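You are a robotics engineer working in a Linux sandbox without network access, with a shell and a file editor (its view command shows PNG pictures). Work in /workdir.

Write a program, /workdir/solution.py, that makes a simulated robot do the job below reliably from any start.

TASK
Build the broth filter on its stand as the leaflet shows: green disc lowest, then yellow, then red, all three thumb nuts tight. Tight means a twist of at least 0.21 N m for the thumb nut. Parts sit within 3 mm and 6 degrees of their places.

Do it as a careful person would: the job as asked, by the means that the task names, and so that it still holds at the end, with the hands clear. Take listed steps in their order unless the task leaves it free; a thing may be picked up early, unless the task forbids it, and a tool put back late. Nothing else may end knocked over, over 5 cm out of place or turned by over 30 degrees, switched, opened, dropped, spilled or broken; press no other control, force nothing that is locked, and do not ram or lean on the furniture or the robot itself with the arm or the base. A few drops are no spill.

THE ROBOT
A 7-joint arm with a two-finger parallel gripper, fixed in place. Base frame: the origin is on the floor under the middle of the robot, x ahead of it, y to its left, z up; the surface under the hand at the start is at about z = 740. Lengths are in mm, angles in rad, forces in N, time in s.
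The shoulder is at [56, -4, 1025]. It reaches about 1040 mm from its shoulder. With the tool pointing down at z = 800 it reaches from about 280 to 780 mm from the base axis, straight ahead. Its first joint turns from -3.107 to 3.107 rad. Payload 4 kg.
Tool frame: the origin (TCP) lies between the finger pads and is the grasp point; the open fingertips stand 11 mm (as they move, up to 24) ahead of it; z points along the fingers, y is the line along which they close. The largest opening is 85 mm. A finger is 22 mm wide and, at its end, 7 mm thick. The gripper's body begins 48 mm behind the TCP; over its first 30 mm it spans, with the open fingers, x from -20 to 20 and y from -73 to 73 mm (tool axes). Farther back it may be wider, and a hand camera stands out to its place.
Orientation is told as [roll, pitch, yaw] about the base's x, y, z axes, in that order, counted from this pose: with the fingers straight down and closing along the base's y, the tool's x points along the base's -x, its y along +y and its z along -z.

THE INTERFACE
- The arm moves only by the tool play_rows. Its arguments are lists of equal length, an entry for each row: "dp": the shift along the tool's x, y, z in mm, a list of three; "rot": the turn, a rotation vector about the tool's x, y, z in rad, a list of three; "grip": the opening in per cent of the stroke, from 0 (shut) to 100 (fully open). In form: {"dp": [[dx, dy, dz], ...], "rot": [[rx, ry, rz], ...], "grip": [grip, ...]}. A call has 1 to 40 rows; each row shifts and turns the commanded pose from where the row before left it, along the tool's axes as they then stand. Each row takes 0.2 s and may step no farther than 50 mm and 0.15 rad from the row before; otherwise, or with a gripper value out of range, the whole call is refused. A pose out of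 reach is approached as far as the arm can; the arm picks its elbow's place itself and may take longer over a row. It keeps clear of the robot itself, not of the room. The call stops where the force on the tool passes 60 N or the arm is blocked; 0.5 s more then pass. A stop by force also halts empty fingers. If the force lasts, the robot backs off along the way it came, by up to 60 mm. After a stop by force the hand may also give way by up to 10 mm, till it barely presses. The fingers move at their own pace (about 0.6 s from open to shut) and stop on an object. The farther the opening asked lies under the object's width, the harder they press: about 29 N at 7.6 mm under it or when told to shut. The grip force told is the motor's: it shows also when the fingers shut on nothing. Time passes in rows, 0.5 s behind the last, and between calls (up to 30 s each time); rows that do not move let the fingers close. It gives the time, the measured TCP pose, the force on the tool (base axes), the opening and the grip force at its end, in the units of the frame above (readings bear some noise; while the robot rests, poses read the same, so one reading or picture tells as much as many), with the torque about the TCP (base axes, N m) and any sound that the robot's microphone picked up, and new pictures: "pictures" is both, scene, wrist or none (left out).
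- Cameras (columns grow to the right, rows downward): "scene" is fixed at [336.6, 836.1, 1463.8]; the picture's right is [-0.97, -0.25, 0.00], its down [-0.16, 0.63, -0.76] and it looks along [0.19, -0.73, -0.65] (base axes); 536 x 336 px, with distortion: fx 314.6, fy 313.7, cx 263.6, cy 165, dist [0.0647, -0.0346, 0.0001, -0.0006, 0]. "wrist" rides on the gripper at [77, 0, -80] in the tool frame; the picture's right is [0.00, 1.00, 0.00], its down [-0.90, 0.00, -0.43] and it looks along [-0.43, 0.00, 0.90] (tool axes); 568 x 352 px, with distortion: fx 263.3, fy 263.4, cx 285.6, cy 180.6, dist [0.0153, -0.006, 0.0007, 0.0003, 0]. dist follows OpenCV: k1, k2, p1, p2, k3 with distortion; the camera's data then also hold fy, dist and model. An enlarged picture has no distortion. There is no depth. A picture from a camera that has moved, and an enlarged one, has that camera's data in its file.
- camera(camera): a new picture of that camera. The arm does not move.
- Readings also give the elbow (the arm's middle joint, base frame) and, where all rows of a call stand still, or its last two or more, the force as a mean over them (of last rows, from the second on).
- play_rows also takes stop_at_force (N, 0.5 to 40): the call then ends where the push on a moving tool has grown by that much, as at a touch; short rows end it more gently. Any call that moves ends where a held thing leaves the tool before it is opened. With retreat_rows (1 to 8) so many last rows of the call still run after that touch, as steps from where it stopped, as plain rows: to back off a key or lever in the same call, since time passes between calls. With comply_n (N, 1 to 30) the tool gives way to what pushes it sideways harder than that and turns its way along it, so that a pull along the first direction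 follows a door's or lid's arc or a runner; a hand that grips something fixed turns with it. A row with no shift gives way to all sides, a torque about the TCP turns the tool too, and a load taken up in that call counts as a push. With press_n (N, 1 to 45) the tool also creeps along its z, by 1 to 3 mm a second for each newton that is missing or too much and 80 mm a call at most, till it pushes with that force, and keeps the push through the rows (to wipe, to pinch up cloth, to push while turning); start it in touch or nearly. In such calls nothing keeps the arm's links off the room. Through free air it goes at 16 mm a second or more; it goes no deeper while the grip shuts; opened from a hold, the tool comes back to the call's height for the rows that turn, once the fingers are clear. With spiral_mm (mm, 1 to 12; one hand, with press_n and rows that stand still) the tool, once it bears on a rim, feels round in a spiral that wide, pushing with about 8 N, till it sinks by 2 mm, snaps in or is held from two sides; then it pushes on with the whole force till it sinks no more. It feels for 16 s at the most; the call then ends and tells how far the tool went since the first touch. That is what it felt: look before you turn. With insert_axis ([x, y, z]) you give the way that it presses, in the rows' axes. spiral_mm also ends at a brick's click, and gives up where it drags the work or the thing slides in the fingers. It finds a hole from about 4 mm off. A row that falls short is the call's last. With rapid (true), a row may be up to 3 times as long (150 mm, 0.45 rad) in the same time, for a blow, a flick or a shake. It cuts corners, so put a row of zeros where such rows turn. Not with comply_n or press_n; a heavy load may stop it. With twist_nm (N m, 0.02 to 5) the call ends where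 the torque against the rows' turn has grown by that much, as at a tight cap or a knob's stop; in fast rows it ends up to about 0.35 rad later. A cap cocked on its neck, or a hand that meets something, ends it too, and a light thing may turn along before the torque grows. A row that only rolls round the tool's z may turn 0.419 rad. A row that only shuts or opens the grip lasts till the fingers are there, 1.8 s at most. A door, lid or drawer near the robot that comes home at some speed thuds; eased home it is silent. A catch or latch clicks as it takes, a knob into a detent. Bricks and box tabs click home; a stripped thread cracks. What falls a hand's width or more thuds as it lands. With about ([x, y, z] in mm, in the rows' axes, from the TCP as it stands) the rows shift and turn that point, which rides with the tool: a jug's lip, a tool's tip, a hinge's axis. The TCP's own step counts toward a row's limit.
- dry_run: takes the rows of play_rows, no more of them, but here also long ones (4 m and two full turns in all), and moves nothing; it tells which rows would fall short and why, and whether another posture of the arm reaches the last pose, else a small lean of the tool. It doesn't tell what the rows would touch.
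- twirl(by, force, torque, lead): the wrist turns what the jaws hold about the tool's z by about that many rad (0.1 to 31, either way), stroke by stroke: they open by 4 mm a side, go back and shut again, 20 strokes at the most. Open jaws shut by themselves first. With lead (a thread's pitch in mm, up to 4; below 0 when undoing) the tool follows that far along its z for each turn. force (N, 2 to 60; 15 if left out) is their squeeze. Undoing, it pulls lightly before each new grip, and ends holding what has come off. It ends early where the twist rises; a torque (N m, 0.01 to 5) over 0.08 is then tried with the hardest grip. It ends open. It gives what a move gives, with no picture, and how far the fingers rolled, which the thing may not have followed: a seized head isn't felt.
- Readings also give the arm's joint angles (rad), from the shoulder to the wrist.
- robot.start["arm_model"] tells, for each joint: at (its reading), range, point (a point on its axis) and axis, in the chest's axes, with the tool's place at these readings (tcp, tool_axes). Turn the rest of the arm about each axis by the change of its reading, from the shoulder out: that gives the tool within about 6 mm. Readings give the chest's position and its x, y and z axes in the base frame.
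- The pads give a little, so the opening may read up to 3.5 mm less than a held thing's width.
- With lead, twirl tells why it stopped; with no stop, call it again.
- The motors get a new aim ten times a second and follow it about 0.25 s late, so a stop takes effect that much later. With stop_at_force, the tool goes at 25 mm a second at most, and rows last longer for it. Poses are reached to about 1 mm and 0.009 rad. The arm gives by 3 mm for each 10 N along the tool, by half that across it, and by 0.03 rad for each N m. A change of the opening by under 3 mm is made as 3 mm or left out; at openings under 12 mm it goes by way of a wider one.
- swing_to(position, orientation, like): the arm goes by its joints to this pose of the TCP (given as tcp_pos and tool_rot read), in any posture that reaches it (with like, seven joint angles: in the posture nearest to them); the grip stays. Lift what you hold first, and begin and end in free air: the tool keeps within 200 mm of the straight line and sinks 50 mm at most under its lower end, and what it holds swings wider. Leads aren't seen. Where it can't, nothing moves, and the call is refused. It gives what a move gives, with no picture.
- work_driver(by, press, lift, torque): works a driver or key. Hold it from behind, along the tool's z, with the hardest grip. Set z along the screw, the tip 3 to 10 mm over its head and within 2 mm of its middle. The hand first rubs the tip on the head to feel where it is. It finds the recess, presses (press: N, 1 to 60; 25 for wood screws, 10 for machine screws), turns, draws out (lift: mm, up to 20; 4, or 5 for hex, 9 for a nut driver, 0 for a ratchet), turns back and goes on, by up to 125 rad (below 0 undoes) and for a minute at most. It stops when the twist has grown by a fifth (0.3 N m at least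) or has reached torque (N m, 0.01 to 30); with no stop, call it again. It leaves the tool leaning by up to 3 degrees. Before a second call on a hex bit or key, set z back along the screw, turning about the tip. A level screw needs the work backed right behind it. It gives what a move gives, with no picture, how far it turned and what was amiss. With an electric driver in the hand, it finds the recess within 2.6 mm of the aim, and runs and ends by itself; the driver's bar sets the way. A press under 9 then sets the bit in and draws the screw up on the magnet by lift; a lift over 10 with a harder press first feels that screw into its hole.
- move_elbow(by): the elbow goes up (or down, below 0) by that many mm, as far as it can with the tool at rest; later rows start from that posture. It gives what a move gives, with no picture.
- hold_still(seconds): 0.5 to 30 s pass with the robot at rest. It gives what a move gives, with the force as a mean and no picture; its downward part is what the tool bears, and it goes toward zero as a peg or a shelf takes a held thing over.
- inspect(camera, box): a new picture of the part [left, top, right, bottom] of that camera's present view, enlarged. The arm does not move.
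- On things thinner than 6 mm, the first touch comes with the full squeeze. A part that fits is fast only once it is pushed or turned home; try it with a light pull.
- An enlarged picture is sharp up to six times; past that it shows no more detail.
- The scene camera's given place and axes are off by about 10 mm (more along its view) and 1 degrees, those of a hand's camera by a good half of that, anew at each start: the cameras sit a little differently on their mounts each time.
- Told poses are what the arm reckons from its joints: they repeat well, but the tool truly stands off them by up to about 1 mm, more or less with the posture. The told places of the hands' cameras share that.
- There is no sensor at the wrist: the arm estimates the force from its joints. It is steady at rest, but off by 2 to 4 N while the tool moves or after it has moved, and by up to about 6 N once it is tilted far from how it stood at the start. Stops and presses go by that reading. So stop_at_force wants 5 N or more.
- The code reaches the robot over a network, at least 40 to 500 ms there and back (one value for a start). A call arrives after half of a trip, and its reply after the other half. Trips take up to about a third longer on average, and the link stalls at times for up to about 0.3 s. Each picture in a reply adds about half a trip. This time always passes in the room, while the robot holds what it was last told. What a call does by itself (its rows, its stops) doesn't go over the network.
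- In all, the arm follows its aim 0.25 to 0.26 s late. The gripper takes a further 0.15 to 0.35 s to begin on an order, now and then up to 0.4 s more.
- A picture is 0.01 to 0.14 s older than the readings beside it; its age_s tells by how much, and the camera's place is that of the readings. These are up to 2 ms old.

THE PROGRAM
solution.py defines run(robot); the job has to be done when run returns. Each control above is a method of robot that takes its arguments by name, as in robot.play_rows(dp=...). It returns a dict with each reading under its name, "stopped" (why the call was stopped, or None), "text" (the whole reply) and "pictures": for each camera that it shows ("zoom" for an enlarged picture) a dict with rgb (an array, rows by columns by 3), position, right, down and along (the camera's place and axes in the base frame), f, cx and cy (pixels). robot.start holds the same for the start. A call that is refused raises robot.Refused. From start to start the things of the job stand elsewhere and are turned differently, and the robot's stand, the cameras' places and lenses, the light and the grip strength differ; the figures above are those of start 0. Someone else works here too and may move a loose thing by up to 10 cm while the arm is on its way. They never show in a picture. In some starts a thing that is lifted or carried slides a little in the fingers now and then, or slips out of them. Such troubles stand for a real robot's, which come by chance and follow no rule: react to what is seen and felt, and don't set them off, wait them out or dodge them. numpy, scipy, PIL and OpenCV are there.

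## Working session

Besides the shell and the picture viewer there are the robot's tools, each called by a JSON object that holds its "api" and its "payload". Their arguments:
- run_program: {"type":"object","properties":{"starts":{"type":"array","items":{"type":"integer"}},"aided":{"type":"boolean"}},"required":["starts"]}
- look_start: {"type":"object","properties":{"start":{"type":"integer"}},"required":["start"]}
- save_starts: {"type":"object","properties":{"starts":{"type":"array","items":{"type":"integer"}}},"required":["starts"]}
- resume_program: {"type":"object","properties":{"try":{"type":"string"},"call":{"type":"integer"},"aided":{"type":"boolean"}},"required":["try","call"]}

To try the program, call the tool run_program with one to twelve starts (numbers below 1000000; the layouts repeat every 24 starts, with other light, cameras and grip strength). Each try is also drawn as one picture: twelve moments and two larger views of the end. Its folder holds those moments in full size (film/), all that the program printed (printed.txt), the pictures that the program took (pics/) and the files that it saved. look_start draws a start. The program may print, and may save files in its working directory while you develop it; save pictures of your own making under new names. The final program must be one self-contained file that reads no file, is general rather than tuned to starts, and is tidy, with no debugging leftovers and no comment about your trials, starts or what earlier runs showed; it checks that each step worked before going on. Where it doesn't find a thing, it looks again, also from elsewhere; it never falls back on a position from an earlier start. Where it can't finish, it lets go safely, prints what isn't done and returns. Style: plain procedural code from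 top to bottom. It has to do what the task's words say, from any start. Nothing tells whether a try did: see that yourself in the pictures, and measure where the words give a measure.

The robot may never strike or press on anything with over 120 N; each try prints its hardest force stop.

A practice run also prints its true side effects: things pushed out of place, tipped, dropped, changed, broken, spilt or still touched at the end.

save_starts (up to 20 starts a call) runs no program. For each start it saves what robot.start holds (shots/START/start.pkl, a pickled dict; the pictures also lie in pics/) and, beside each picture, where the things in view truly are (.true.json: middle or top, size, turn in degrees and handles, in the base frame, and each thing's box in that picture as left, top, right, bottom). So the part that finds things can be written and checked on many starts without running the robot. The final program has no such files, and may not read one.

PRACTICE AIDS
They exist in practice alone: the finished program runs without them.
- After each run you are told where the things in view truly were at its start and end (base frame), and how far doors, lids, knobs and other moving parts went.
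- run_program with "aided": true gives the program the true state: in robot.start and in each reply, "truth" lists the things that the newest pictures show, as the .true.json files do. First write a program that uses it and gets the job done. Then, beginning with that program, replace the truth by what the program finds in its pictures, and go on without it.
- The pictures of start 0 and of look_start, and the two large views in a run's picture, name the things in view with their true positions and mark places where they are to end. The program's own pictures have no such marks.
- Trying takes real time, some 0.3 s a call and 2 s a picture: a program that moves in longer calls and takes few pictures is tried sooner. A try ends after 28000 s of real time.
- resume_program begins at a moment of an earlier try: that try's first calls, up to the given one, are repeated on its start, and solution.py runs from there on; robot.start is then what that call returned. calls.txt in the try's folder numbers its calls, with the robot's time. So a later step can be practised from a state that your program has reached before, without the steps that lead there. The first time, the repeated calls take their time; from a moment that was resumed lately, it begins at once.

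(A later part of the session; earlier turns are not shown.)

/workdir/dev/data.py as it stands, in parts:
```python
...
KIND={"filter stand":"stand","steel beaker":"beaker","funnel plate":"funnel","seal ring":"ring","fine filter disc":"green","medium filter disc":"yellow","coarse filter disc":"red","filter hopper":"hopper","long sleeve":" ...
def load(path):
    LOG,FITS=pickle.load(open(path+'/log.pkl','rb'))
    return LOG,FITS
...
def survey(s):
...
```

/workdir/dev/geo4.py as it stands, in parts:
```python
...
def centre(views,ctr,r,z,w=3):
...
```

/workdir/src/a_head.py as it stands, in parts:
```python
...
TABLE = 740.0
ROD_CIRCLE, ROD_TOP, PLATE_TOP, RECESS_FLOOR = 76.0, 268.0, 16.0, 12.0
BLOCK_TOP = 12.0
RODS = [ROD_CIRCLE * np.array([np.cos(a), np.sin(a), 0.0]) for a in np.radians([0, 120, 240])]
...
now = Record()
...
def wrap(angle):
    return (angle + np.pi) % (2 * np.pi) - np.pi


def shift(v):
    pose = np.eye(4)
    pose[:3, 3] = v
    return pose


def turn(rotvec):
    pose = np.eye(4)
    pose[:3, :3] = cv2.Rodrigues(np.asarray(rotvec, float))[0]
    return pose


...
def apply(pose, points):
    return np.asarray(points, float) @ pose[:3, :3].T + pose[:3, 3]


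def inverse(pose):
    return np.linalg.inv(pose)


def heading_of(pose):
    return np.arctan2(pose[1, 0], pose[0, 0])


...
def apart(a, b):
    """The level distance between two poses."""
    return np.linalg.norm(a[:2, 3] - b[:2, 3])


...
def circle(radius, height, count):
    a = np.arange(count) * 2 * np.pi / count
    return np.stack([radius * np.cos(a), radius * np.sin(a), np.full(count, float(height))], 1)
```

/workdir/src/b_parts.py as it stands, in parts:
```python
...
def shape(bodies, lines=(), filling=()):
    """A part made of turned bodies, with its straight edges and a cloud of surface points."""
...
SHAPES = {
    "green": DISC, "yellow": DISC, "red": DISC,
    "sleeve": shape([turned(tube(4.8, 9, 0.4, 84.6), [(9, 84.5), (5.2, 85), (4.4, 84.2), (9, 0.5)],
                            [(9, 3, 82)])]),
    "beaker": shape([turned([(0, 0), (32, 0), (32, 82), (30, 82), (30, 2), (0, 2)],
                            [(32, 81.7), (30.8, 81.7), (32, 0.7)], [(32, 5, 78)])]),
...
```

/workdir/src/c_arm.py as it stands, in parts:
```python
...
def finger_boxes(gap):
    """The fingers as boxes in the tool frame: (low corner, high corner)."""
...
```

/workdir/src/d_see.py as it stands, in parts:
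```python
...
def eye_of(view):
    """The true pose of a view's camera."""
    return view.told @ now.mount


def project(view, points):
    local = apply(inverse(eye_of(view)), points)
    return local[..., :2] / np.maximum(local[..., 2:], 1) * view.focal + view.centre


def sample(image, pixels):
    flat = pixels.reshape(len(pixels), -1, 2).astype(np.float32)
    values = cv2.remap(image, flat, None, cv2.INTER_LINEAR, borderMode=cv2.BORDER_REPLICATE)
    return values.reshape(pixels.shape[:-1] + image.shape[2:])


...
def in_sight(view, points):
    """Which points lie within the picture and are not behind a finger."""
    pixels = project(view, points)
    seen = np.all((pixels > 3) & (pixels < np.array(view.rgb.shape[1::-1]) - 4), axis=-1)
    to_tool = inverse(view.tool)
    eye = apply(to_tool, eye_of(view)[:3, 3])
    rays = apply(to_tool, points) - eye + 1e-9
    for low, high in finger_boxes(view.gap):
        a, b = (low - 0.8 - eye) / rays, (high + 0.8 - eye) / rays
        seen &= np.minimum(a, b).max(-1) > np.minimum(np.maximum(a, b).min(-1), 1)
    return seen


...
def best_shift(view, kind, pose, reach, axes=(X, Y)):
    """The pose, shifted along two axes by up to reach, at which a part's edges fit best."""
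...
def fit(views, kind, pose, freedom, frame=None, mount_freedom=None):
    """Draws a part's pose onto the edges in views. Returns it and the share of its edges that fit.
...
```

View /tmp/m.png

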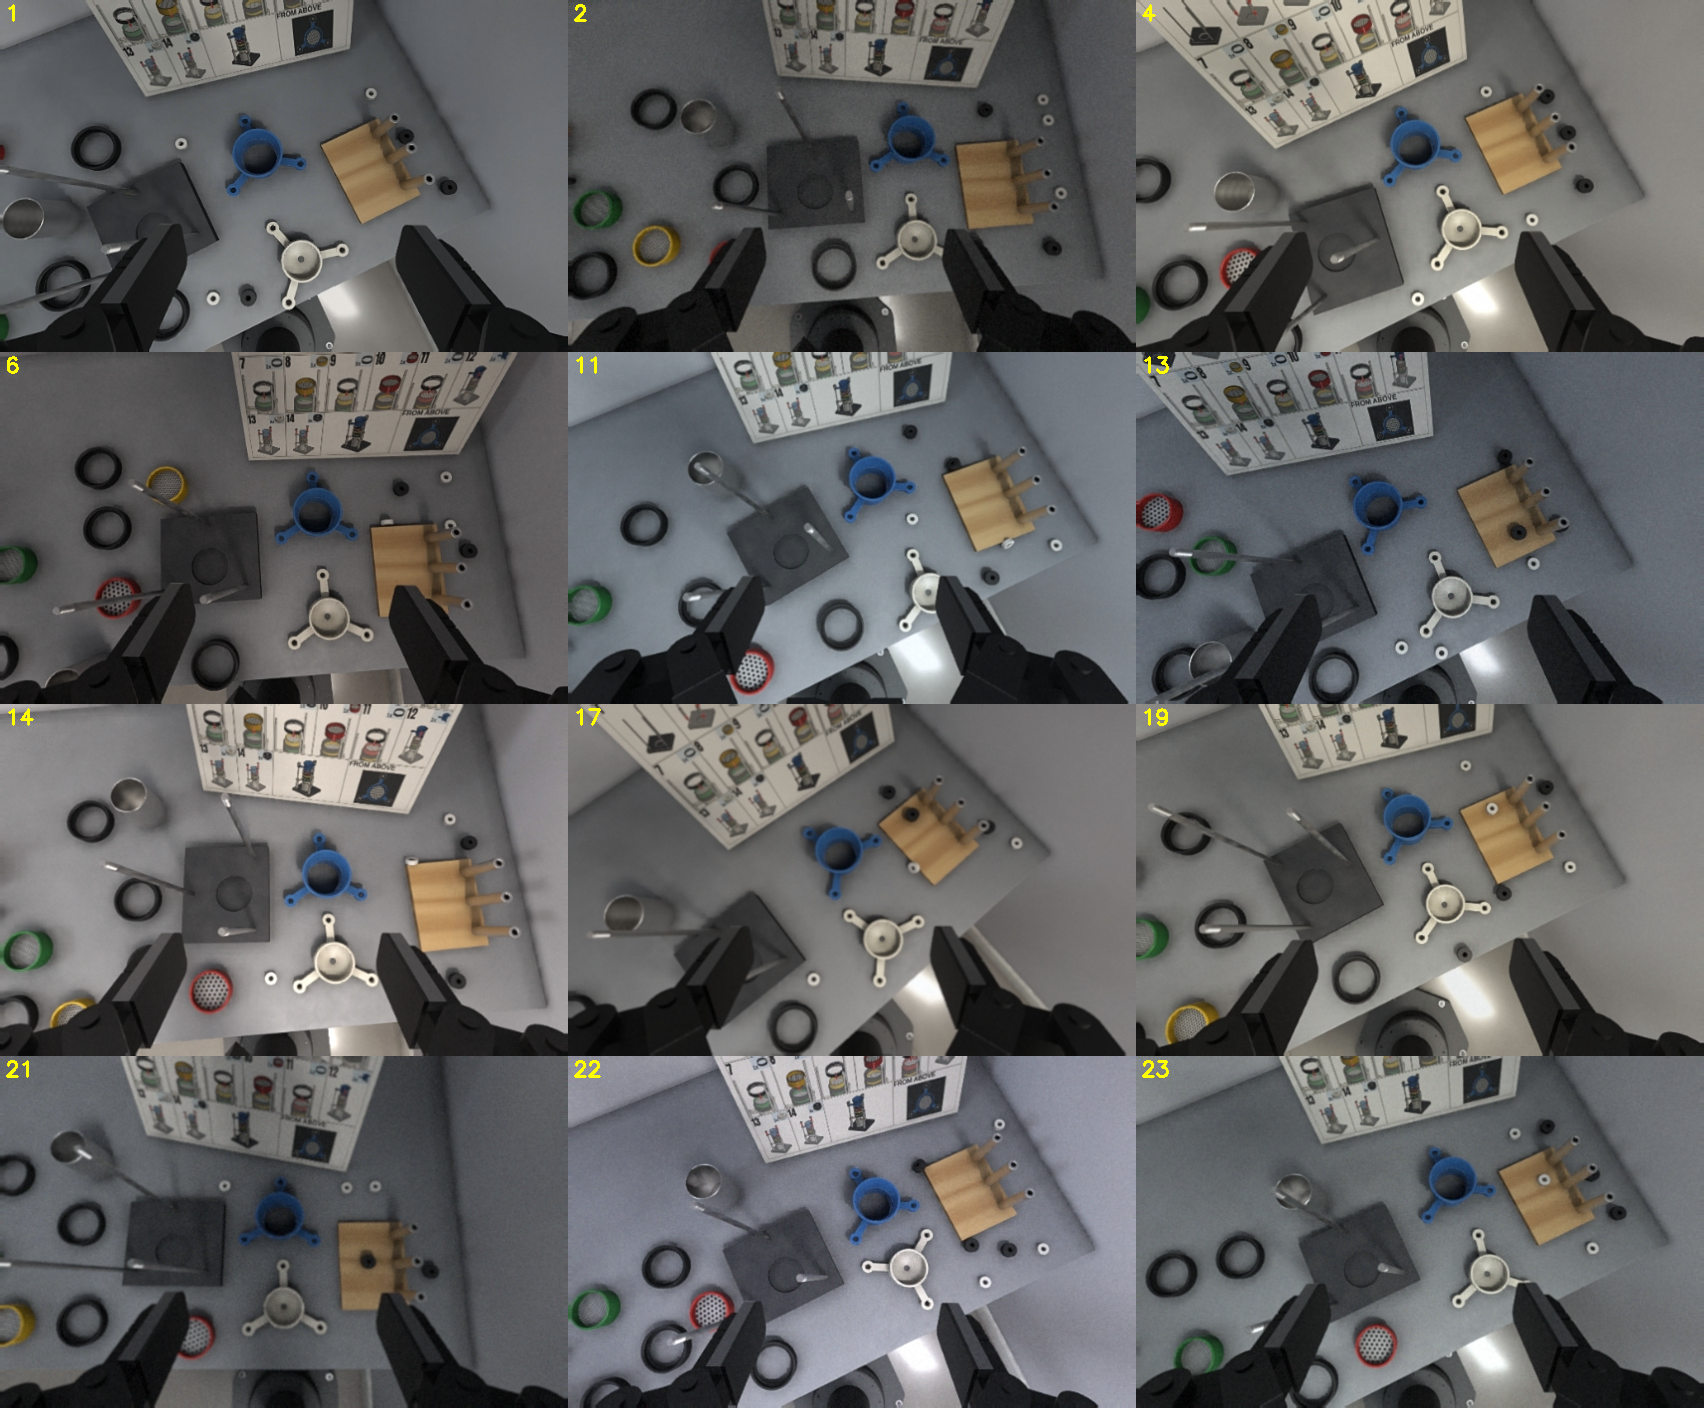

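```bash
cd /workdir && cat >> dev/data.py <<'EOF'
def true_pose(t):
    k=KIND[t['name']];c=np.array(t['centre'],float);a=np.radians(t['yaw']+90)
    if k in('funnel','hopper'):
        # bbox centre is 19 mm toward the ear at yaw+90
        c=c-19*np.array([np.cos(a),np.sin(a),0])
    if k=='stand': c=c-13*np.array([np.cos(a),np.sin(a),0])
    c[2]=t['foot_top_z'][0]
    return k,shift(c)@turn(Z*a)
EOF
cat > /tmp/a.py <<'EOF'
exec(open('/workdir/dev/data.py').read())
import collections
from scipy.optimize import least_squares
S=collections.defaultdict(list)
mounts={}
for s in range(24):
    v,z,T,st=survey(s)
    P=[true_pose(t) for t in T if t['name'] in KIND and t['tilt']<3]
    # true mount from truth: best shift per part and view, then a 6-dof fit
    obs=[]
    for x in v:
        for k,p in P:
            if k in('red','yellow','green','ring','funnel','hopper') and in_sight(x,apply(p,SHAPES[k].cloud)).all():
                q=best_shift(x,k,p,16);q,f=fit([x],k,q,[3,3,0,0,0,0.05 if k in('funnel','hopper') else 0])
                c=Z*SHAPES[k].height*.7
                obs.append((x,apply(p,c),project(x,apply(q,c))))
    def res(m):
        now.mount=shift(m[:3])@turn(m[3:])
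        return np.r_[np.concatenate([project(x,c)-u for x,c,u in obs]),m/[20,20,20,.03,.03,.03]]
    r=least_squares(res,np.zeros(6),loss='soft_l1',f_scale=.5,x_scale=[1,1,1,.002,.002,.002]);e=res(r.x)
    mounts[s]=now.mount.copy()
    print(s,len(obs),r.x[:3].round(1),np.degrees(r.x[3:]).round(2),np.median(abs(e)).round(2),abs(e).max().round(1),[np.median(x.rgb[:230]) for x in v])
    for x in v:
        t=np.log(x.rgb.astype('f4')+6);t-=np.median(t[:230].reshape(-1,3),0)
        for k,p in P:
            for nm,(r_,h) in {'ring':[('',(39,14))],'red':[('',(34,25)),('mesh',(12,13))],'green':[('',(34,25)),('mesh',(12,13))],'yellow':[('',(34,25)),('mesh',(12,13))],'hopper':[('',(39,52))],'funnel':[('',(34,25)),('in',(18,8))],'washer':[('',(8,8)),('hole',(1,8)),('out',(19,3))],'nut':[('',(9,16)),('hole',(1,16)),('out',(24,8))],'stand':[('',(50,16))],'sleeve':[('',(7,85)),('hole',(1,85))],'beaker':[('',(31.5,82)),('in',(24,82)),('out',(38,82))]}[k]:
                pts=apply(p,circle(r_,h,24))
                if in_sight(x,pts).all():
                    c=np.median(sample(t,project(x,pts)[None])[0],0);S[k+nm].append([c.mean(),c[0]-c[1],c[1]-c[2]])
                    if k=='sleeve' and nm=='':
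                        pts=apply(p@shift([0,0,0]),[[0,0,0]])
pickle.dump(mounts,open('/tmp/mounts.pkl','wb'));pickle.dump(mounts,open('/workdir/dev/mounts.pkl','wb'))
for k,a in S.items():
    a=np.array(a);print(f'{k:12s}',len(a),*[np.percentile(a[:,i],[2,50,98]).round(2) for i in range(3)])
EOF
time python /tmp/a.py
```

```text
0 23 [  0.4  -3.3 -10. ] [-0.04 -0.29  0.24] 0.31 1.2 [np.float64(138.0), np.float64(115.0), np.float64(130.0), np.float64(113.0), np.float64(115.0)]
1 25 [-2.9  4.4  9.8] [-0.67  0.47 -0.41] 0.26 1.6 [np.float64(101.0), np.float64(115.0), np.float64(98.0), np.float64(123.0), np.float64(112.0), np.float64(116.0)]
2 28 [ -0.2  -0.  -10.8] [-0.03 -0.03 -0.34] 0.3 1.9 [np.float64(80.0), np.float64(96.0), np.float64(101.0), np.float64(91.0), np.float64(97.0), np.float64(107.0)]
3 22 [ 0.3  0.  -7.4] [-0.04 -0.35  0.48] 0.19 1.8 [np.float64(103.0), np.float64(114.0), np.float64(93.0), np.float64(100.0), np.float64(114.0)]
4 20 [0.9 0.  6.3] [-1.01  0.52  0.15] 0.18 2.7 [np.float64(117.0), np.float64(119.0), np.float64(104.0), np.float64(106.0), np.float64(115.0)]
5 27 [  0.9  -3.8 -10.6] [ 0.01  0.45 -0.11] 0.25 0.8 [np.float64(106.0), np.float64(104.0), np.float64(93.0), np.float64(110.0), np.float64(109.0), np.float64(105.0)]
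6 30 [-2.7 -1.   1.4] [-0.83 -0.36 -0.57] 0.22 0.9 [np.float64(96.0), np.float64(89.0), np.float64(84.0), np.float64(88.0), np.float64(81.0), np.float64(90.0)]
7 22 [  1.7   7.8 -17.2] [ 1.13 -0.16 -0.15] 0.3 1.9 [np.float64(123.0), np.float64(120.0), np.float64(105.0), np.float64(107.0), np.float64(127.0)]
8 25 [  1.9  -4.5 -10.5] [-0.96 -0.51  0.58] 0.23 3.4 [np.float64(97.0), np.float64(91.0), np.float64(101.0), np.float64(97.0), np.float64(107.0)]
9 25 [-0.4  1.3  1.6] [0.01 0.33 0.05] 0.15 0.6 [np.float64(104.0), np.float64(94.0), np.float64(99.0), np.float64(109.0), np.float64(111.0)]
10 19 [-2.9 -9.2  5.4] [-0.18 -0.05  0.12] 0.31 2.6 [np.float64(83.0), np.float64(103.0), np.float64(89.0), np.float64(92.0), np.float64(100.0)]
11 21 [  6.2  -2.2 -16.1] [-0.2  -0.91 -0.05] 0.51 7.0 [np.float64(115.0), np.float64(117.0), np.float64(108.0), np.float64(113.0), np.float64(118.0)]
12 23 [-4.3 -4.8 -7. ] [-0.05  0.05  0.55] 0.2 3.7 [np.float64(127.0), np.float64(115.0), np.float64(104.0), np.float64(112.0), np.float64(112.0), np.float64(114.0)]
13 27 [ 1.4 -5.4  6.1] [-0.24 -0.68  0.06] 0.22 2.6 [np.float64(98.0), np.float64(94.0), np.float64(84.0), np.float64(84.0), np.float64(94.0), np.float64(102.0)]
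14 28 [ 1.9  1.1 -2.8] [ 0.19 -0.17 -0.12] 0.12 0.9 [np.float64(122.0), np.float64(129.0), np.float64(135.0), np.float64(136.0), np.float64(121.0), np.float64(137.0)]
15 26 [-3.1  0.2 -3.6] [ 0.57 -0.47  0.48] 0.26 1.0 [np.float64(98.0), np.float64(87.0), np.float64(90.0), np.float64(87.0), np.float64(89.0), np.float64(101.0)]
16 21 [-1.2 -5.1 15.8] [-0.19  0.67 -0.12] 0.19 1.6 [np.float64(115.0), np.float64(97.0), np.float64(111.0), np.float64(107.0), np.float64(111.0)]
17 18 [  7.8   4.1 -11.5] [ 0.27 -0.38 -0.21] 0.24 3.8 [np.float64(104.0), np.float64(100.0), np.float64(108.0), np.float64(113.0), np.float64(101.0), np.float64(102.0)]
18 24 [ -6.9   5.9 -14.5] [-0.72  0.26 -0.1 ] 0.31 1.3 [np.float64(97.0), np.float64(104.0), np.float64(108.0), np.float64(104.0), np.float64(101.0), np.float64(103.0)]
19 26 [ 2.2 -1.5 -1. ] [0.11 0.95 0.16] 0.35 1.1 [np.float64(105.0), np.float64(115.0), np.float64(112.0), np.float64(136.0), np.float64(125.0)]
20 24 [  4.6   1.6 -10.8] [-0.23 -0.   -0.25] 0.21 1.7 [np.float64(105.0), np.float64(100.0), np.float64(98.0), np.float64(99.0), np.float64(101.0)]
21 25 [ 1.9 -1.  -3.8] [ 0.46 -0.16 -0.28] 0.29 1.0 [np.float64(92.0), np.float64(91.0), np.float64(78.0), np.float64(85.0), np.float64(78.0)]
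22 23 [  2.7  -2.6 -14.6] [ 0.3  -0.61 -0.55] 0.32 2.5 [np.float64(146.0), np.float64(149.0), np.float64(127.0), np.float64(134.0), np.float64(123.0), np.float64(141.0)]
23 22 [ 3.1 -0.7 -7.6] [-0.11 -0.55  0.31] 0.3 2.2 [np.float64(104.0), np.float64(105.0), np.float64(106.0), np.float64(95.0), np.float64(100.0)]
funnel       48 [0.25 0.44 0.64] [0.01 0.02 0.04] [0.04 0.07 0.09]
funnelin     54 [0.08 0.37 0.5 ] [0.02 0.03 0.05] [0.07 0.09 0.11]
hopper       98 [-0.72 -0.42 -0.33] [-0.63 -0.57 -0.49] [-0.45 -0.41 -0.36]
sleeve       205 [-0.33 -0.06  0.14] [-0.01  0.01  0.05] [-0.02  0.01  0.05]
sleevehole   207 [-2.24 -1.58 -0.93] [-0.18  0.04  0.21] [-0.09  0.04  0.26]
washer       164 [0.05 0.4  0.72] [-0.01  0.01  0.04] [0.   0.03 0.06]
washerhole   169 [-1.24 -0.68 -0.15] [-0.07  0.03  0.09] [-0.03  0.05  0.16]
washerout    160 [-0.44 -0.12  0.27] [-0.03 -0.01  0.24] [-0.04 -0.01  0.37]
nut          8 [-1.43 -0.97 -0.48] [-0.03  0.01  0.06] [-0.03  0.02  0.06]
nuthole      8 [-2.56 -2.11 -1.86] [-0.14  0.    0.09] [-0.01  0.03  0.21]
nutout       7 [-0.33 -0.12 -0.02] [-0.01  0.    0.22] [-0.01  0.    0.37]
stand        67 [-0.8  -0.56 -0.41] [-0.04 -0.01  0.01] [-0.06 -0.02  0.  ]
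red          62 [-0.53 -0.38 -0.13] [0.63 0.75 0.86] [-0.01  0.03  0.06]
redmesh      72 [-0.05  0.16  0.42] [0.   0.02 0.04] [-0.01  0.01  0.04]
beaker       83 [-0.25  0.02  0.22] [-0.02  0.    0.03] [-0.02  0.    0.03]
beakerin     84 [-0.75 -0.51 -0.12] [-0.01  0.02  0.04] [0.01 0.04 0.06]
beakerout    82 [-0.27 -0.11  0.12] [-0.04 -0.01  0.02] [-0.04 -0.01  0.01]
green        77 [-0.58 -0.44 -0.34] [-0.51 -0.44 -0.37] [0.3  0.37 0.43]
greenmesh    82 [-0.19 -0.06  0.06] [-0.04 -0.02  0.  ] [-0.01  0.01  0.03]
ring         266 [-1.26 -1.03 -0.66] [-0.05 -0.02  0.02] [-0.05 -0.01  0.02]
yellowmesh   59 [-0.14  0.    0.21] [-0.01  0.01  0.04] [0.01 0.03 0.05]
yellow       48 [-0.18  0.03  0.21] [0.12 0.16 0.19] [0.56 0.68 0.83]
real	0m54.998s
user	0m54.910s
sys	0m0.685s
```

```bash
cd /workdir && python - <<'EOF'
import re
s=open('src/d_see.py').read()
s=s.replace("a, b = (low - 0.8 - eye) / rays, (high + 0.8 - eye) / rays","a, b = (low - now.doubt - eye) / rays, (high + now.doubt - eye) / rays")
open('src/d_see.py','w').write(s)
s=open('dev/data.py').read()
s=s.replace("KIND=","now.doubt=0.8;now.things=[];now.held=None\nKIND=",1)
open('dev/data.py','w').write(s)
EOF
cat > src/e_find.py <<'EOF'


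# ---------------------------------------------------------------- finding things

# Colours as log ratios of red to green and of green to blue, with the table's grey at zero.
HUES = {"red": (0.75, 0.03), "green": (-0.44, 0.37), "yellow": (0.16, 0.68), "blue": (-0.57, -0.41),
        "wood": (0.24, 0.37), "grey": (0.0, 0.02)}


def layers_of(view):
    """A picture's lightness and its likeness to each colour, and where the fingers leave it free."""
    rows, columns = view.rgb.shape[:2]
    pixels = np.stack(np.meshgrid(np.arange(1.5, columns, 4), np.arange(1.5, rows, 4)), -1)
    rays = np.dstack([(pixels - view.centre) / view.focal, np.ones(pixels.shape[:2])])
    free = cv2.resize(in_sight(view, apply(eye_of(view), 400 * rays)).astype(np.float32), (columns, rows))
    tone = np.log(cv2.GaussianBlur(view.rgb.astype(np.float32), (0, 0), 0.6) + 6)
    tone -= np.median(tone[free > 0.5][::7], axis=0)
    hue = cv2.GaussianBlur(tone[..., :2] - tone[..., 1:], (0, 0), 0.7)
    layers = {name: np.exp(-((hue - np.float32(at)) ** 2).sum(-1) / (2 * 0.17 ** 2)) for name, at in HUES.items()}
    layers["light"] = np.clip(tone.mean(-1), -2.2, 0.7)
    layers["plate"] = layers["grey"] * np.clip(2 - np.abs(layers["light"] + 0.68) / 0.2, 0, 1)
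    return layers, free


def chart_of(views, middle, reach, step):
    """A square map round a place, onto which the views are laid at any height."""
    ticks = np.arange(-reach, reach + step, step)
    return Record(views=views, layers=[layers_of(view) for view in views], step=step, laid={},
                  places=np.stack(np.meshgrid(middle[0] + ticks, middle[1] + ticks), -1))


def laid(chart, layer, height):
    """The sum of the views' layers on the level plane at a height, and how many views see each place."""
    if (layer, height) not in chart.laid:
        (x, y), total = chart.places[0, 0], 0
        plane = np.array([[chart.step, 0, x], [0, chart.step, y], [0, 0, TABLE + height], [0, 0, 1]])
        for view, (layers, free) in zip(chart.views, chart.layers):
            lens = np.array([[view.focal[0], 0, view.centre[0]], [0, view.focal[1], view.centre[1]], [0, 0, 1]])
            total = total + cv2.warpPerspective(
                np.dstack([layers[layer] * free, free]), lens @ inverse(eye_of(view))[:3] @ plane,
                chart.places.shape[:2], flags=cv2.INTER_LINEAR | cv2.WARP_INVERSE_MAP)
        chart.laid[layer, height] = total
    return chart.laid[layer, height]


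def offsets_of(chart, reach):
    """The offsets from a stencil's middle, as complex numbers."""
    ticks = np.arange(-np.ceil(reach / chart.step) - 1, np.ceil(reach / chart.step) + 2) * chart.step
    return ticks[None, :] + 1j * ticks[:, None]


def mean_under(chart, layer, height, stencil):
    """For each place, a layer's mean under a stencil; not a number where too little of it is seen."""
    sums = laid(chart, layer, height)
    stencil = (stencil / stencil.sum()).astype(np.float32)
    total = cv2.filter2D(sums, -1, stencil, borderType=cv2.BORDER_CONSTANT)
    covered = cv2.filter2D(np.minimum(sums[..., 1], 1), -1, stencil, borderType=cv2.BORDER_CONSTANT)
    return np.where(covered > 0.7, total[..., 0] / np.maximum(total[..., 1], 0.1), np.nan)


def band(chart, layer, height, inner, outer, lobes=0, phase=0.0):
    """A layer's mean between two radii round each place, or in so many lobes of that band."""
    at = offsets_of(chart, outer)
    stencil = np.clip(np.minimum(np.abs(at) - inner + (inner == 0) * 9, outer - np.abs(at)) / chart.step + 0.5, 0, 1)
    return mean_under(chart, layer, height, stencil * (1 + np.cos(lobes * np.angle(at) - phase)) ** 2)


def three_arms(chart, layer, height):
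    """How clearly three arms stand out round each place, and the heading of one."""
    wave = sum(band(chart, layer, height, 48, 84, 3, phase) * np.exp(1j * phase) for phase in np.radians([0, 120, 240]))
    return np.abs(wave), np.angle(wave) / 3


def oblong(chart, layer, height, length, width):
    """How well a rectangle of a layer stands out round each place, and the heading of its length."""
    at, scores = offsets_of(chart, np.hypot(length, width) / 2 + 30), []
    headings = np.radians(np.arange(0, 180, 6))
    for heading in headings:
        local = at * np.exp(-1j * heading)
        outside = np.maximum(np.abs(local.real) - length / 2, np.abs(local.imag) - width / 2)
        inner = np.minimum(mean_under(chart, layer, height, outside < 0),
                           mean_under(chart, layer, height, (outside < 0) & (outside > -16)))
        scores.append(inner - mean_under(chart, layer, height, (outside > 0) & (outside < 20)))
    scores = np.nan_to_num(scores, nan=-1)
    return scores.max(0), headings[scores.argmax(0)]


def likeness(chart, kind, floor):
    """For each place, how much it looks like a part standing at height floor (1 is clearly), and its heading."""
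    def mean(layer, height, inner, outer):
        return band(chart, layer, floor + height, inner, outer)

    def stands_out(height, inner, outer, sign):
        """The least contrast, to any side, of a small part against what lies round it."""
        sides = [band(chart, "light", floor + height / 2, outer + 5, outer + 10, 1, phase) for phase in np.arange(4) * np.pi / 2]
        return np.sort(sign * (mean("light", height, inner, outer) - np.array(sides)), axis=0)[1]

    heading = np.zeros(chart.places.shape[:2])
    if kind in ("green", "yellow", "red"):
        signs = [(mean(kind, 24, 31, 37) - mean(kind, 13, 0, 20)) / 0.35, mean("grey", 13, 0, 16) / 0.4]
    elif kind == "ring":
        wall = mean("light", 12, 33, 41)
        signs = [(mean("light", 2, 0, 20) - wall) / 0.45, (mean("light", 9, 52, 60) - wall) / 0.45,
                 mean("grey", 12, 0, 41) / 0.5]
    elif kind == "hopper":
        arms, heading = three_arms(chart, "blue", floor + 24)
        signs = [arms / 0.25, mean("blue", 50, 33, 43) / 0.45]
    elif kind == "funnel":
        arms, heading = three_arms(chart, "light", floor + 10)
        signs = [arms / 0.15, (mean("light", 18, 8, 35) - mean("light", 5, 44, 60)) / 0.25, mean("grey", 18, 0, 35) / 0.5]
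    elif kind == "beaker":
        rim = mean("light", 82, 30, 32.5)
        signs = [(rim - mean("light", 82, 22, 28)) / 0.3, (rim - mean("light", 82, 34, 38)) / 0.08,
                 mean("grey", 82, 0, 36) / 0.6, (rim + 0.8) / 0.4]
    elif kind == "sleeve":
        rim = mean("light", 85, 6, 8.5)
        signs = [(rim - mean("light", 85, 0, 3)) / 0.6, (rim + 0.9) / 0.4]
    elif kind == "washer":
        signs = [stands_out(8, 6.5, 10, 1) / 0.2, (mean("light", 8, 6.5, 10) - mean("light", 7, 0, 3)) / 0.4,
                 mean("grey", 8, 0, 9) / 0.45]
    elif kind == "nut":
        signs = [stands_out(14, 0, 13, -1) / 0.5, (mean("light", 16, 7, 11) - mean("light", 15, 0, 3)) / 0.25,
                 mean("grey", 14, 6, 11) / 0.4]
    elif kind == "stand":
        signs, heading = oblong(chart, "plate", floor + PLATE_TOP, 160, 180)
        signs = [signs / 0.4]
    else:
        signs, heading = oblong(chart, "wood", floor + BLOCK_TOP, *BLOCK)
        signs = [signs / 0.4]
    signs = np.nan_to_num(signs, nan=0)
    return np.minimum(signs.min(0), 1.3) * (0.8 + 0.1 * np.clip(signs[0], 0, 4)), heading


def candidates(chart, kind, floor=0.0, least=0.5):
    """The likeliest places of a kind of part, best first, as (likeness, pose)."""
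    score, heading = likeness(chart, kind, floor)
    size = 2 * int((18 if kind in ("washer", "nut", "sleeve") else 50) / chart.step) + 1
    score = score.astype(np.float32)
    peaks = np.nonzero((score >= cv2.dilate(score, np.ones((size, size), np.uint8))) & (score > least))
    found = [(score[at], shift([*chart.places[at], TABLE + floor]) @ turn(Z * heading[at])) for at in zip(*peaks)]
    return sorted(found, key=lambda one: -one[0])
EOF
sed -i 's/^BLOCK_TOP = 12.0/BLOCK, BLOCK_TOP = (165.0, 110.0), 12.0/' src/a_head.py
cat > /tmp/b.py <<'EOF'
exec(open('/workdir/dev/data.py').read())
mounts=pickle.load(open('/workdir/dev/mounts.pkl','rb'))
ims=[]
for s in [0,9,14,21]:
    v,z,T,st=survey(s);now.mount=mounts[s]
    sl=[t for t in T if 'sleeve' in t['name']];c=np.mean([t['centre'] for t in sl],0)
    a=np.radians(sl[0]['yaw'])
    ch=chart_of(v,c,150,1.)
    w=laid(ch,'wood',12);w=w[...,0]/np.maximum(w[...,1],.1)
    M=cv2.getRotationMatrix2D((150,150),sl[0]['yaw'],1)
    w=cv2.warpAffine(w,M,(301,301))
    print(s,np.nonzero(w[130:170].mean(0)>.45)[0][[0,-1]]-150,np.nonzero(w[:,60:110].mean(1)>.45)[0][[0,-1]]-150)
    ims.append(w*255)
cv2.imwrite('/tmp/m.png',np.hstack(ims))
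EOF
python /tmp/b.py
```

```text
0 [-106   19] [-80  84]
9 [-108   21] [-82  83]
14 [-109   19] [-81  83]
21 [-107   18] [-82  83][ WARN:0@1.392] global loadsave.cpp:1063 imwrite_ Unsupported depth image for selected encoder is fallbacked to CV_8U.
```

View /tmp/m.png

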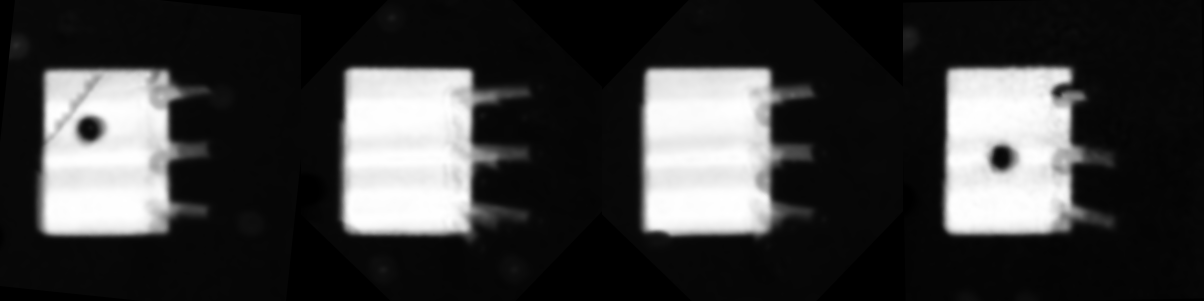

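```bash
cd /workdir && sed -i 's/(165.0, 110.0), 12.0/(164.0, 124.0), 12.0/' src/a_head.py && cat > dev/t_find.py <<'EOF'
exec(open('/workdir/dev/data.py').read())
import collections,time
mounts=pickle.load(open('/workdir/dev/mounts.pkl','rb'))
cal=int(sys.argv[1]);kinds=sys.argv[2].split(',');starts=eval(sys.argv[3]) if len(sys.argv)>3 else range(24)
R=collections.defaultdict(lambda:([],[],[],[]))
t0=time.time()
for s in starts:
    v,z,T,st=survey(s)
    now.mount=mounts[s] if cal else np.eye(4);now.doubt=1.5 if cal else 10
    ch=chart_of(v,[350,50],800,2.);co=chart_of(v,[350,50],800,5.)
    P=[true_pose(t) for t in T if t['name'] in KIND]
    for k in kinds:
        C=candidates(co if k in('stand','block') else ch,k,12 if k=='sleeve' else 0,0.3)
        C=[c for c in C if 270<np.linalg.norm(c[1][:2,3])<900]
        tp=[p for kk,p in P if kk==k]
        if k=='block':
            sl=[p for kk,p in P if kk=='sleeve'];tp=[sl[1]@shift([43,0,0])]
        if k=='stand': tp=[p@shift([13,0,0]) for p in tp]
        used=set()
        for p in tp:
            m=[(i,c) for i,c in enumerate(C) if apart(c[1],p)<30]
            if m:
                i,c=m[0];used|={i for i,c in m};R[k][0].append((round(float(c[0]),2),s));R[k][2].append(apart(c[1],p))
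                n={'funnel':3,'hopper':3,'stand':2,'block':2}.get(k,0)
                if n: R[k][3].append(np.degrees(wrap(n*(heading_of(c[1])-heading_of(p)-(np.pi/2 if k=='block' else 0)))/n))
            else: R[k][0].append((0,s))
        for i,c in enumerate(C):
            if i not in used: R[k][1].append((round(float(c[0]),2),s,c[1][:2,3].astype(int).tolist()))
for k,(a,b,d,h) in R.items():
    print(k,'true',sorted(a)[:5],'med',np.median([x[0] for x in a]),'dist',np.percentile(d,[50,100]).round(1),'head',np.percentile(np.abs(h),[50,100]).round(1) if h else '','\n    false',sorted(b)[::-1][:5])
print('t/start',(time.time()-t0)/len(starts))
EOF
(python dev/t_find.py 0 red,green,yellow,ring,hopper,funnel,stand,block > /tmp/o0.txt &  python dev/t_find.py 1 red,green,yellow,ring,hopper,funnel,beaker,sleeve,stand,block > /tmp/o1.txt; wait); cat /tmp/o0.txt /tmp/o1.txt
```

```text
red true [(0, 16), (0, 17), (0.74, 18), (0.94, 8), (0.99, 2)] med 1.225 dist [ 5.  17.5] head  
    false [(0.43, 22, [-38, 532]), (0.4, 16, [-148, 610]), (0.38, 23, [-42, 536]), (0.38, 21, [376, 770]), (0.35, 0, [574, 204])]
green true [(0.91, 18), (1.21, 7), (1.21, 11), (1.21, 17), (1.22, 2)] med 1.24 dist [ 8.  13.2] head  
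    false [(0.52, 16, [118, 506]), (0.48, 4, [134, 532]), (0.45, 1, [112, 518]), (0.43, 16, [-164, 740]), (0.42, 20, [-44, 828])]
yellow true [(0, 12), (0, 17), (1.23, 6), (1.23, 11), (1.23, 18)] med 1.27 dist [ 5.8 16.2] head  
    false [(0.36, 16, [26, 400]), (0.34, 23, [188, 294]), (0.34, 11, [198, 290]), (0.32, 1, [22, 432]), (0.32, 0, [422, 252])]
ring true [(0, 13), (0, 17), (0.81, 6), (1.04, 18), (1.09, 18)] med 1.32 dist [ 7.2 18.6] head  
    false [(1.21, 23, [342, 194]), (1.2, 11, [262, 274]), (1.11, 21, [408, 164]), (1.08, 7, [396, 252]), (1.06, 4, [158, 600])]
hopper true [(0, 3), (0, 10), (0, 13), (0, 17), (0, 22)] med 0.5700000000000001 dist [12.9 28.5] head [2.7 6.2] 
    false [(0.54, 3, [578, 164]), (0.5, 22, [606, 136]), (0.5, 17, [506, -322]), (0.48, 16, [540, 146]), (0.48, 13, [550, 204])]
funnel true [(0, 1), (0, 2), (0, 3), (0, 4), (0, 7)] med 0.0 dist [17.9 25.3] head [11.8 29.9] 
    false [(1.56, 17, [360, 436]), (1.56, 17, [360, 434]), (1.56, 17, [360, 432]), (1.56, 17, [358, 434]), (1.56, 16, [-118, 800])]
stand true [(1.22, 4), (1.23, 1), (1.23, 9), (1.23, 18), (1.24, 15)] med 1.25 dist [ 7.1 24.8] head [2. 3.] 
    false [(1.01, 21, [255, 295]), (0.59, 19, [-50, 765]), (0.59, 1, [20, 770]), (0.57, 10, [55, 715]), (0.57, 4, [50, 735])]
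red true [(0, 17), (1.23, 2), (1.23, 18), (1.24, 21), (1.25, 1)] med 1.26 dist [1. 2.] head  
    false [(0.45, 17, [292, 414]), (0.39, 21, [378, 780]), (0.38, 6, [148, 432]), (0.33, 15, [-134, 678]), (0.32, 12, [332, 356])]
green true [(1.27, 17), (1.28, 2), (1.28, 6), (1.28, 11), (1.28, 20)] med 1.3 dist [1.  2.2] head  
    false [(0.43, 20, [-110, 766]), (0.43, 16, [-142, 730]), (0.43, 7, [-74, 732]), (0.43, 6, [-152, 830]), (0.43, 0, [416, 716])]
yellow true [(1.24, 6), (1.25, 12), (1.26, 17), (1.27, 3), (1.27, 21)] med 1.29 dist [1.  2.2] head  
    false [(0.38, 15, [88, 450]), (0.3, 12, [318, 4]), (0.3, 7, [58, 606])]
ring true [(0, 21), (0.34, 17), (1.29, 11), (1.3, 16), (1.3, 18)] med 1.355 dist [ 2.  19.6] head  
    false [(1.18, 11, [258, 274]), (1.17, 23, [340, 196]), (1.17, 21, [414, 166]), (1.15, 16, [298, 220]), (1.14, 18, [316, 280])]
hopper true [(0.45, 14), (0.46, 13), (0.48, 0), (0.48, 19), (0.48, 22)] med 0.555 dist [2.9 6. ] head [1.5 4.1] 
    false [(0.46, 22, [690, 154]), (0.39, 16, [490, 200]), (0.33, 8, [506, 218]), (0.32, 13, [492, 242])]
funnel true [(0, 0), (0, 1), (0, 2), (0, 3), (0, 4)] med 0.0 dist [16.6 20.8] head [12.9 31.8] 
    false [(1.56, 17, [368, 444]), (1.56, 17, [368, 442]), (1.56, 17, [368, 440]), (1.56, 17, [368, 438]), (1.56, 17, [366, 444])]
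beaker true [(0, 7), (0, 18), (0, 19), (0, 21), (0, 22)] med 0.765 dist [1. 2.] head  
    false [(0.63, 3, [-144, 662]), (0.59, 1, [792, 238]), (0.57, 17, [404, 352]), (0.57, 4, [116, 404]), (0.55, 9, [142, 406])]
sleeve true [(1.06, 17), (1.07, 18), (1.13, 18), (1.17, 17), (1.17, 17)] med 1.27 dist [1.4 3.2] head  
    false [(1.27, 10, [282, 186]), (1.27, 3, [492, 8]), (1.26, 22, [492, 6]), (1.26, 0, [334, -10]), (1.25, 22, [-154, 750])]
stand true [(1.22, 4), (1.22, 21), (1.23, 2), (1.24, 1), (1.24, 6)] med 1.25 dist [ 9.3 12.1] head [2. 3.] 
    false [(0.6, 21, [265, 265]), (0.6, 19, [-35, 765]), (0.6, 7, [-35, 765]), (0.57, 10, [55, 725]), (0.56, 17, [380, 520])]Traceback (most recent call last):
  File "/workdir/dev/t_find.py", line 30, in <module>
    print(k,'true',sorted(a)[:5],'med',np.median([x[0] for x in a]),'dist',np.percentile(d,[50,100]).round(1),'head',np.percentile(np.abs(h),[50,100]).round(1) if h else '','\n    false',sorted(b)[::-1][:5])
                                                                           ~~~~~~~~~~~~~^^^^^^^^^^^^
    return _quantile_unchecked(
        a, q, axis, out, overwrite_input, method, keepdims, weights)
    return _ureduce(a,
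                    func=_quantile_ureduce_func,
    ...<5 lines>...
                    overwrite_input=overwrite_input,
                    method=method)
    r = func(a, **kwargs)
    result = _quantile(arr,
                       quantiles=q,
    ...<2 lines>...
                       out=out,
                       weights=wgt)
    slices_having_nans = np.isnan(arr[-1, ...])
                                  ~~~^^^^^^^^^
IndexError: index -1 is out of bounds for axis 0 with size 0
Traceback (most recent call last):
  File "/workdir/dev/t_find.py", line 30, in <module>
    print(k,'true',sorted(a)[:5],'med',np.median([x[0] for x in a]),'dist',np.percentile(d,[50,100]).round(1),'head',np.percentile(np.abs(h),[50,100]).round(1) if h else '','\n    false',sorted(b)[::-1][:5])
                                                                           ~~~~~~~~~~~~~^^^^^^^^^^^^
IndexError: index -1 is out of bounds for axis 0 with size 0
```

```bash
cd /workdir && cat > /tmp/b.py <<'EOF'
exec(open('/workdir/dev/data.py').read())
mounts=pickle.load(open('/workdir/dev/mounts.pkl','rb'))
ims=[]
for s,i in [(17,0),(21,1)]:
    v,z,T,st=survey(s);now.mount=mounts[s];now.doubt=1.
    L,f=layers_of(v[i]);im=v[i].rgb[...,::-1].copy();im[...,2]=np.where(f<.5,im[...,2]//2+100,im[...,2]);ims.append(im)
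    print(s,[ (t['centre']) for t in T if 'ring' in t['name']])
cv2.imwrite('/tmp/m.png',np.hstack(ims))
EOF
python /tmp/b.py
```

```text
17 [[325.0, -93.0, 749.0], [455.0, 89.0, 749.0], [316.0, 262.0, 749.0], [595.0, 208.0, 749.0]]
21 [[431.0, 372.0, 749.0], [615.0, 397.0, 749.0], [418.0, 634.0, 749.0], [716.0, 553.0, 749.0]]
```

View /tmp/m.png

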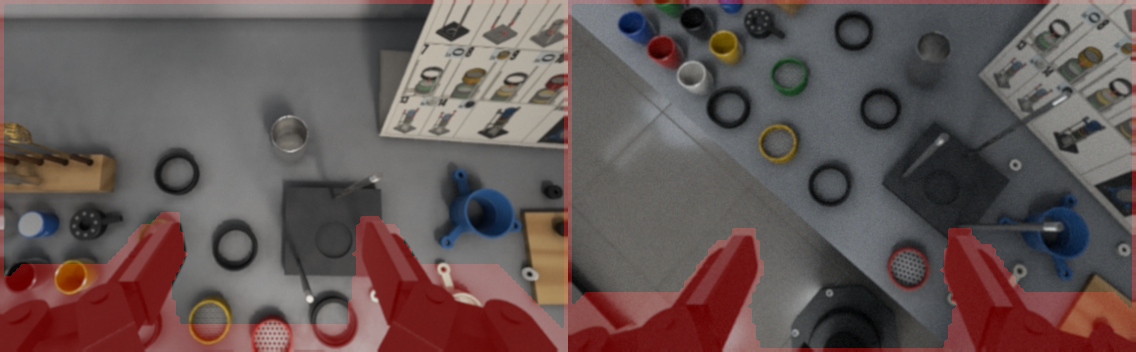

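```bash
cd /workdir && python - <<'EOF'
s=open('src/d_see.py').read()
s=s.replace("for low, high in finger_boxes(view.gap):","for low, high in finger_boxes(view.gap)[[0, 1, 2, 4, 5, 6]]:")
open('src/d_see.py','w').write(s)
s=open('src/e_find.py').read()
s=s.replace('''    layers["plate"] =''','''    wide = np.ones((int(30 * view.focal[0] / (eye_of(view)[2, 3] - TABLE)) | 1,) * 2, np.uint8)
    narrow = cv2.morphologyEx(layers["light"], cv2.MORPH_TOPHAT, wide)
    layers["white"] = np.clip(np.minimum(narrow / 0.35, layers["light"] / 0.15 + 0.3), 0, 1) * layers["grey"]
    layers["plate"] =''')
s=s.replace('''def three_arms(''','''def rim(chart, height, radius):
    """How much of a circle round each place shows as an edge."""
    sums = laid(chart, "light", height)
    light = sums[..., 0] / np.maximum(sums[..., 1], 0.1)
    slope = (cv2.Sobel(light, -1, 1, 0) + 1j * cv2.Sobel(light, -1, 0, 1)) / 8
    edge = slope ** 2 / (np.abs(slope) ** 2 + 0.03 ** 2)
    at = offsets_of(chart, radius + 4)
    stencil = np.exp(-0.5 * ((np.abs(at) - radius) / chart.step) ** 2)
    stencil = stencil * np.exp(2j * np.angle(at)) / stencil.sum()
    return cv2.filter2D(edge.real, -1, stencil.real) + cv2.filter2D(edge.imag, -1, stencil.imag)


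def three_arms(''')
s=s.replace('''                 mean("grey", 12, 0, 41) / 0.5]''','''                 mean("grey", 12, 33, 41) / 0.5]''')
s=s.replace('signs = [arms / 0.25, mean("blue", 50, 33, 43) / 0.45]','signs = [mean("blue", 50, 33, 43) / 0.5, arms / 0.12]')
s=s.replace('''        arms, heading = three_arms(chart, "light", floor + 10)
        signs = [arms / 0.15, (mean("light", 18, 8, 35) - mean("light", 5, 44, 60)) / 0.25, mean("grey", 18, 0, 35) / 0.5]''','''        arms, heading = three_arms(chart, "white", floor + 10)
        signs = [(mean("light", 18, 8, 35) - mean("light", 5, 44, 60)) / 0.2, arms / 0.14, mean("grey", 18, 0, 35) / 0.5,
                 rim(chart, floor + 25, 36) / 0.3]''')
s=s.replace('''        rim = mean("light", 82, 30, 32.5)
        signs = [(rim - mean("light", 82, 22, 28)) / 0.3, (rim - mean("light", 82, 34, 38)) / 0.08,
                 mean("grey", 82, 0, 36) / 0.6, (rim + 0.8) / 0.4]''','''        inside = mean("light", 82, 20, 27)
        signs = [rim(chart, floor + 82, 29.5) / 0.45, (mean("light", 82, 29, 33) - inside) / 0.12,
                 mean("grey", 82, 0, 36) / 0.6, (inside + 1.4) / 0.4]''')
s=s.replace('''        rim = mean("light", 85, 6, 8.5)
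        signs = [(rim - mean("light", 85, 0, 3)) / 0.6, (rim + 0.9) / 0.4]''','''        top = mean("light", 85, 6, 8.5)
        signs = [(top - mean("light", 85, 0, 3)) / 0.6, (top + 0.9) / 0.4]''')
open('src/e_find.py','w').write(s)
s=open('dev/t_find.py').read()
s=s.replace("tp=[sl[1]@shift([43,0,0])]","tp=[sl[1]@shift([43,0,0])]")
s=s.replace("np.percentile(d,[50,100])","np.percentile(d or [0],[50,100])")
open('dev/t_find.py','w').write(s)
EOF
(python dev/t_find.py 0 red,green,yellow,ring,hopper,block > /tmp/o0.txt &  python dev/t_find.py 1 red,ring,hopper,funnel,beaker > /tmp/o1.txt; wait); cat /tmp/o0.txt /tmp/o1.txt
```

```text
red true [(0.71, 17), (0.74, 18), (0.94, 8), (0.98, 2), (1.0, 20)] med 1.23 dist [ 5.  17.5] head  
    false [(0.43, 22, [-38, 532]), (0.39, 16, [-148, 610]), (0.38, 23, [-42, 536]), (0.38, 21, [376, 770]), (0.35, 0, [574, 204])]
green true [(0.91, 18), (1.21, 7), (1.21, 11), (1.21, 17), (1.22, 2)] med 1.24 dist [ 8.  13.2] head  
    false [(0.52, 16, [118, 506]), (0.48, 4, [134, 532]), (0.45, 1, [112, 518]), (0.43, 16, [-164, 740]), (0.42, 20, [-44, 828])]
yellow true [(1.22, 12), (1.23, 6), (1.23, 11), (1.23, 17), (1.23, 18)] med 1.27 dist [ 5.8 16.2] head  
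    false [(0.36, 16, [26, 400]), (0.32, 1, [22, 432]), (0.32, 0, [422, 252]), (0.31, 14, [100, 454]), (0.3, 22, [72, 526])]
ring true [(1.04, 18), (1.09, 18), (1.24, 11), (1.24, 18), (1.25, 18)] med 1.32 dist [ 7.1 17.8] head  
    false [(1.11, 11, [260, 278]), (1.08, 23, [342, 198]), (1.01, 21, [412, 164]), (1.01, 18, [330, 288]), (1.01, 12, [342, 64])]
hopper true [(0.84, 18), (0.88, 13), (0.93, 17), (0.93, 22), (0.96, 10)] med 1.135 dist [ 8.1 21.4] head [2.9 6.2] 
    false []
block true [(0, 0), (0, 1), (0, 2), (0, 3), (0, 4)] med 0.0 dist [0. 0.] head  
    false [(1.28, 10, [685, 45]), (1.27, 23, [710, -20]), (1.27, 21, [530, -165]), (1.27, 14, [630, 80]), (1.27, 12, [435, -565])]
t/start 4.354840179284413
red true [(0.83, 17), (1.23, 2), (1.23, 18), (1.24, 21), (1.25, 1)] med 1.26 dist [1. 8.] head  
    false [(0.45, 17, [292, 414]), (0.39, 21, [378, 780]), (0.38, 6, [148, 432]), (0.33, 15, [-134, 678]), (0.32, 12, [332, 356])]
ring true [(0, 21), (1.29, 11), (1.3, 16), (1.3, 18), (1.3, 18)] med 1.36 dist [2.  4.1] head  
    false [(1.13, 11, [256, 276]), (1.06, 23, [340, 198]), (1.03, 21, [416, 168]), (1.03, 18, [318, 280]), (1.0, 16, [300, 220])]
hopper true [(1.03, 14), (1.05, 13), (1.08, 19), (1.08, 22), (1.09, 0)] med 1.2149999999999999 dist [1.3 5.5] head [1.6 3.3] 
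    false []
funnel true [(0.66, 5), (0.68, 6), (0.71, 14), (0.85, 3), (0.86, 1)] med 0.94 dist [5.3 7.9] head [2.5 5.8] 
    false [(1.06, 4, [736, 294]), (0.97, 20, [810, 302]), (0.96, 2, [654, 510]), (0.95, 17, [372, -20]), (0.94, 22, [834, 212])]
beaker true [(1.21, 8), (1.22, 13), (1.25, 4), (1.25, 6), (1.25, 7)] med 1.26 dist [1. 2.] head  
    false [(1.26, 23, [92, 434]), (1.26, 11, [106, 448]), (1.22, 7, [84, 486]), (1.22, 3, [96, 466]), (1.21, 17, [320, 262])]
t/start 3.3061548868815103
```

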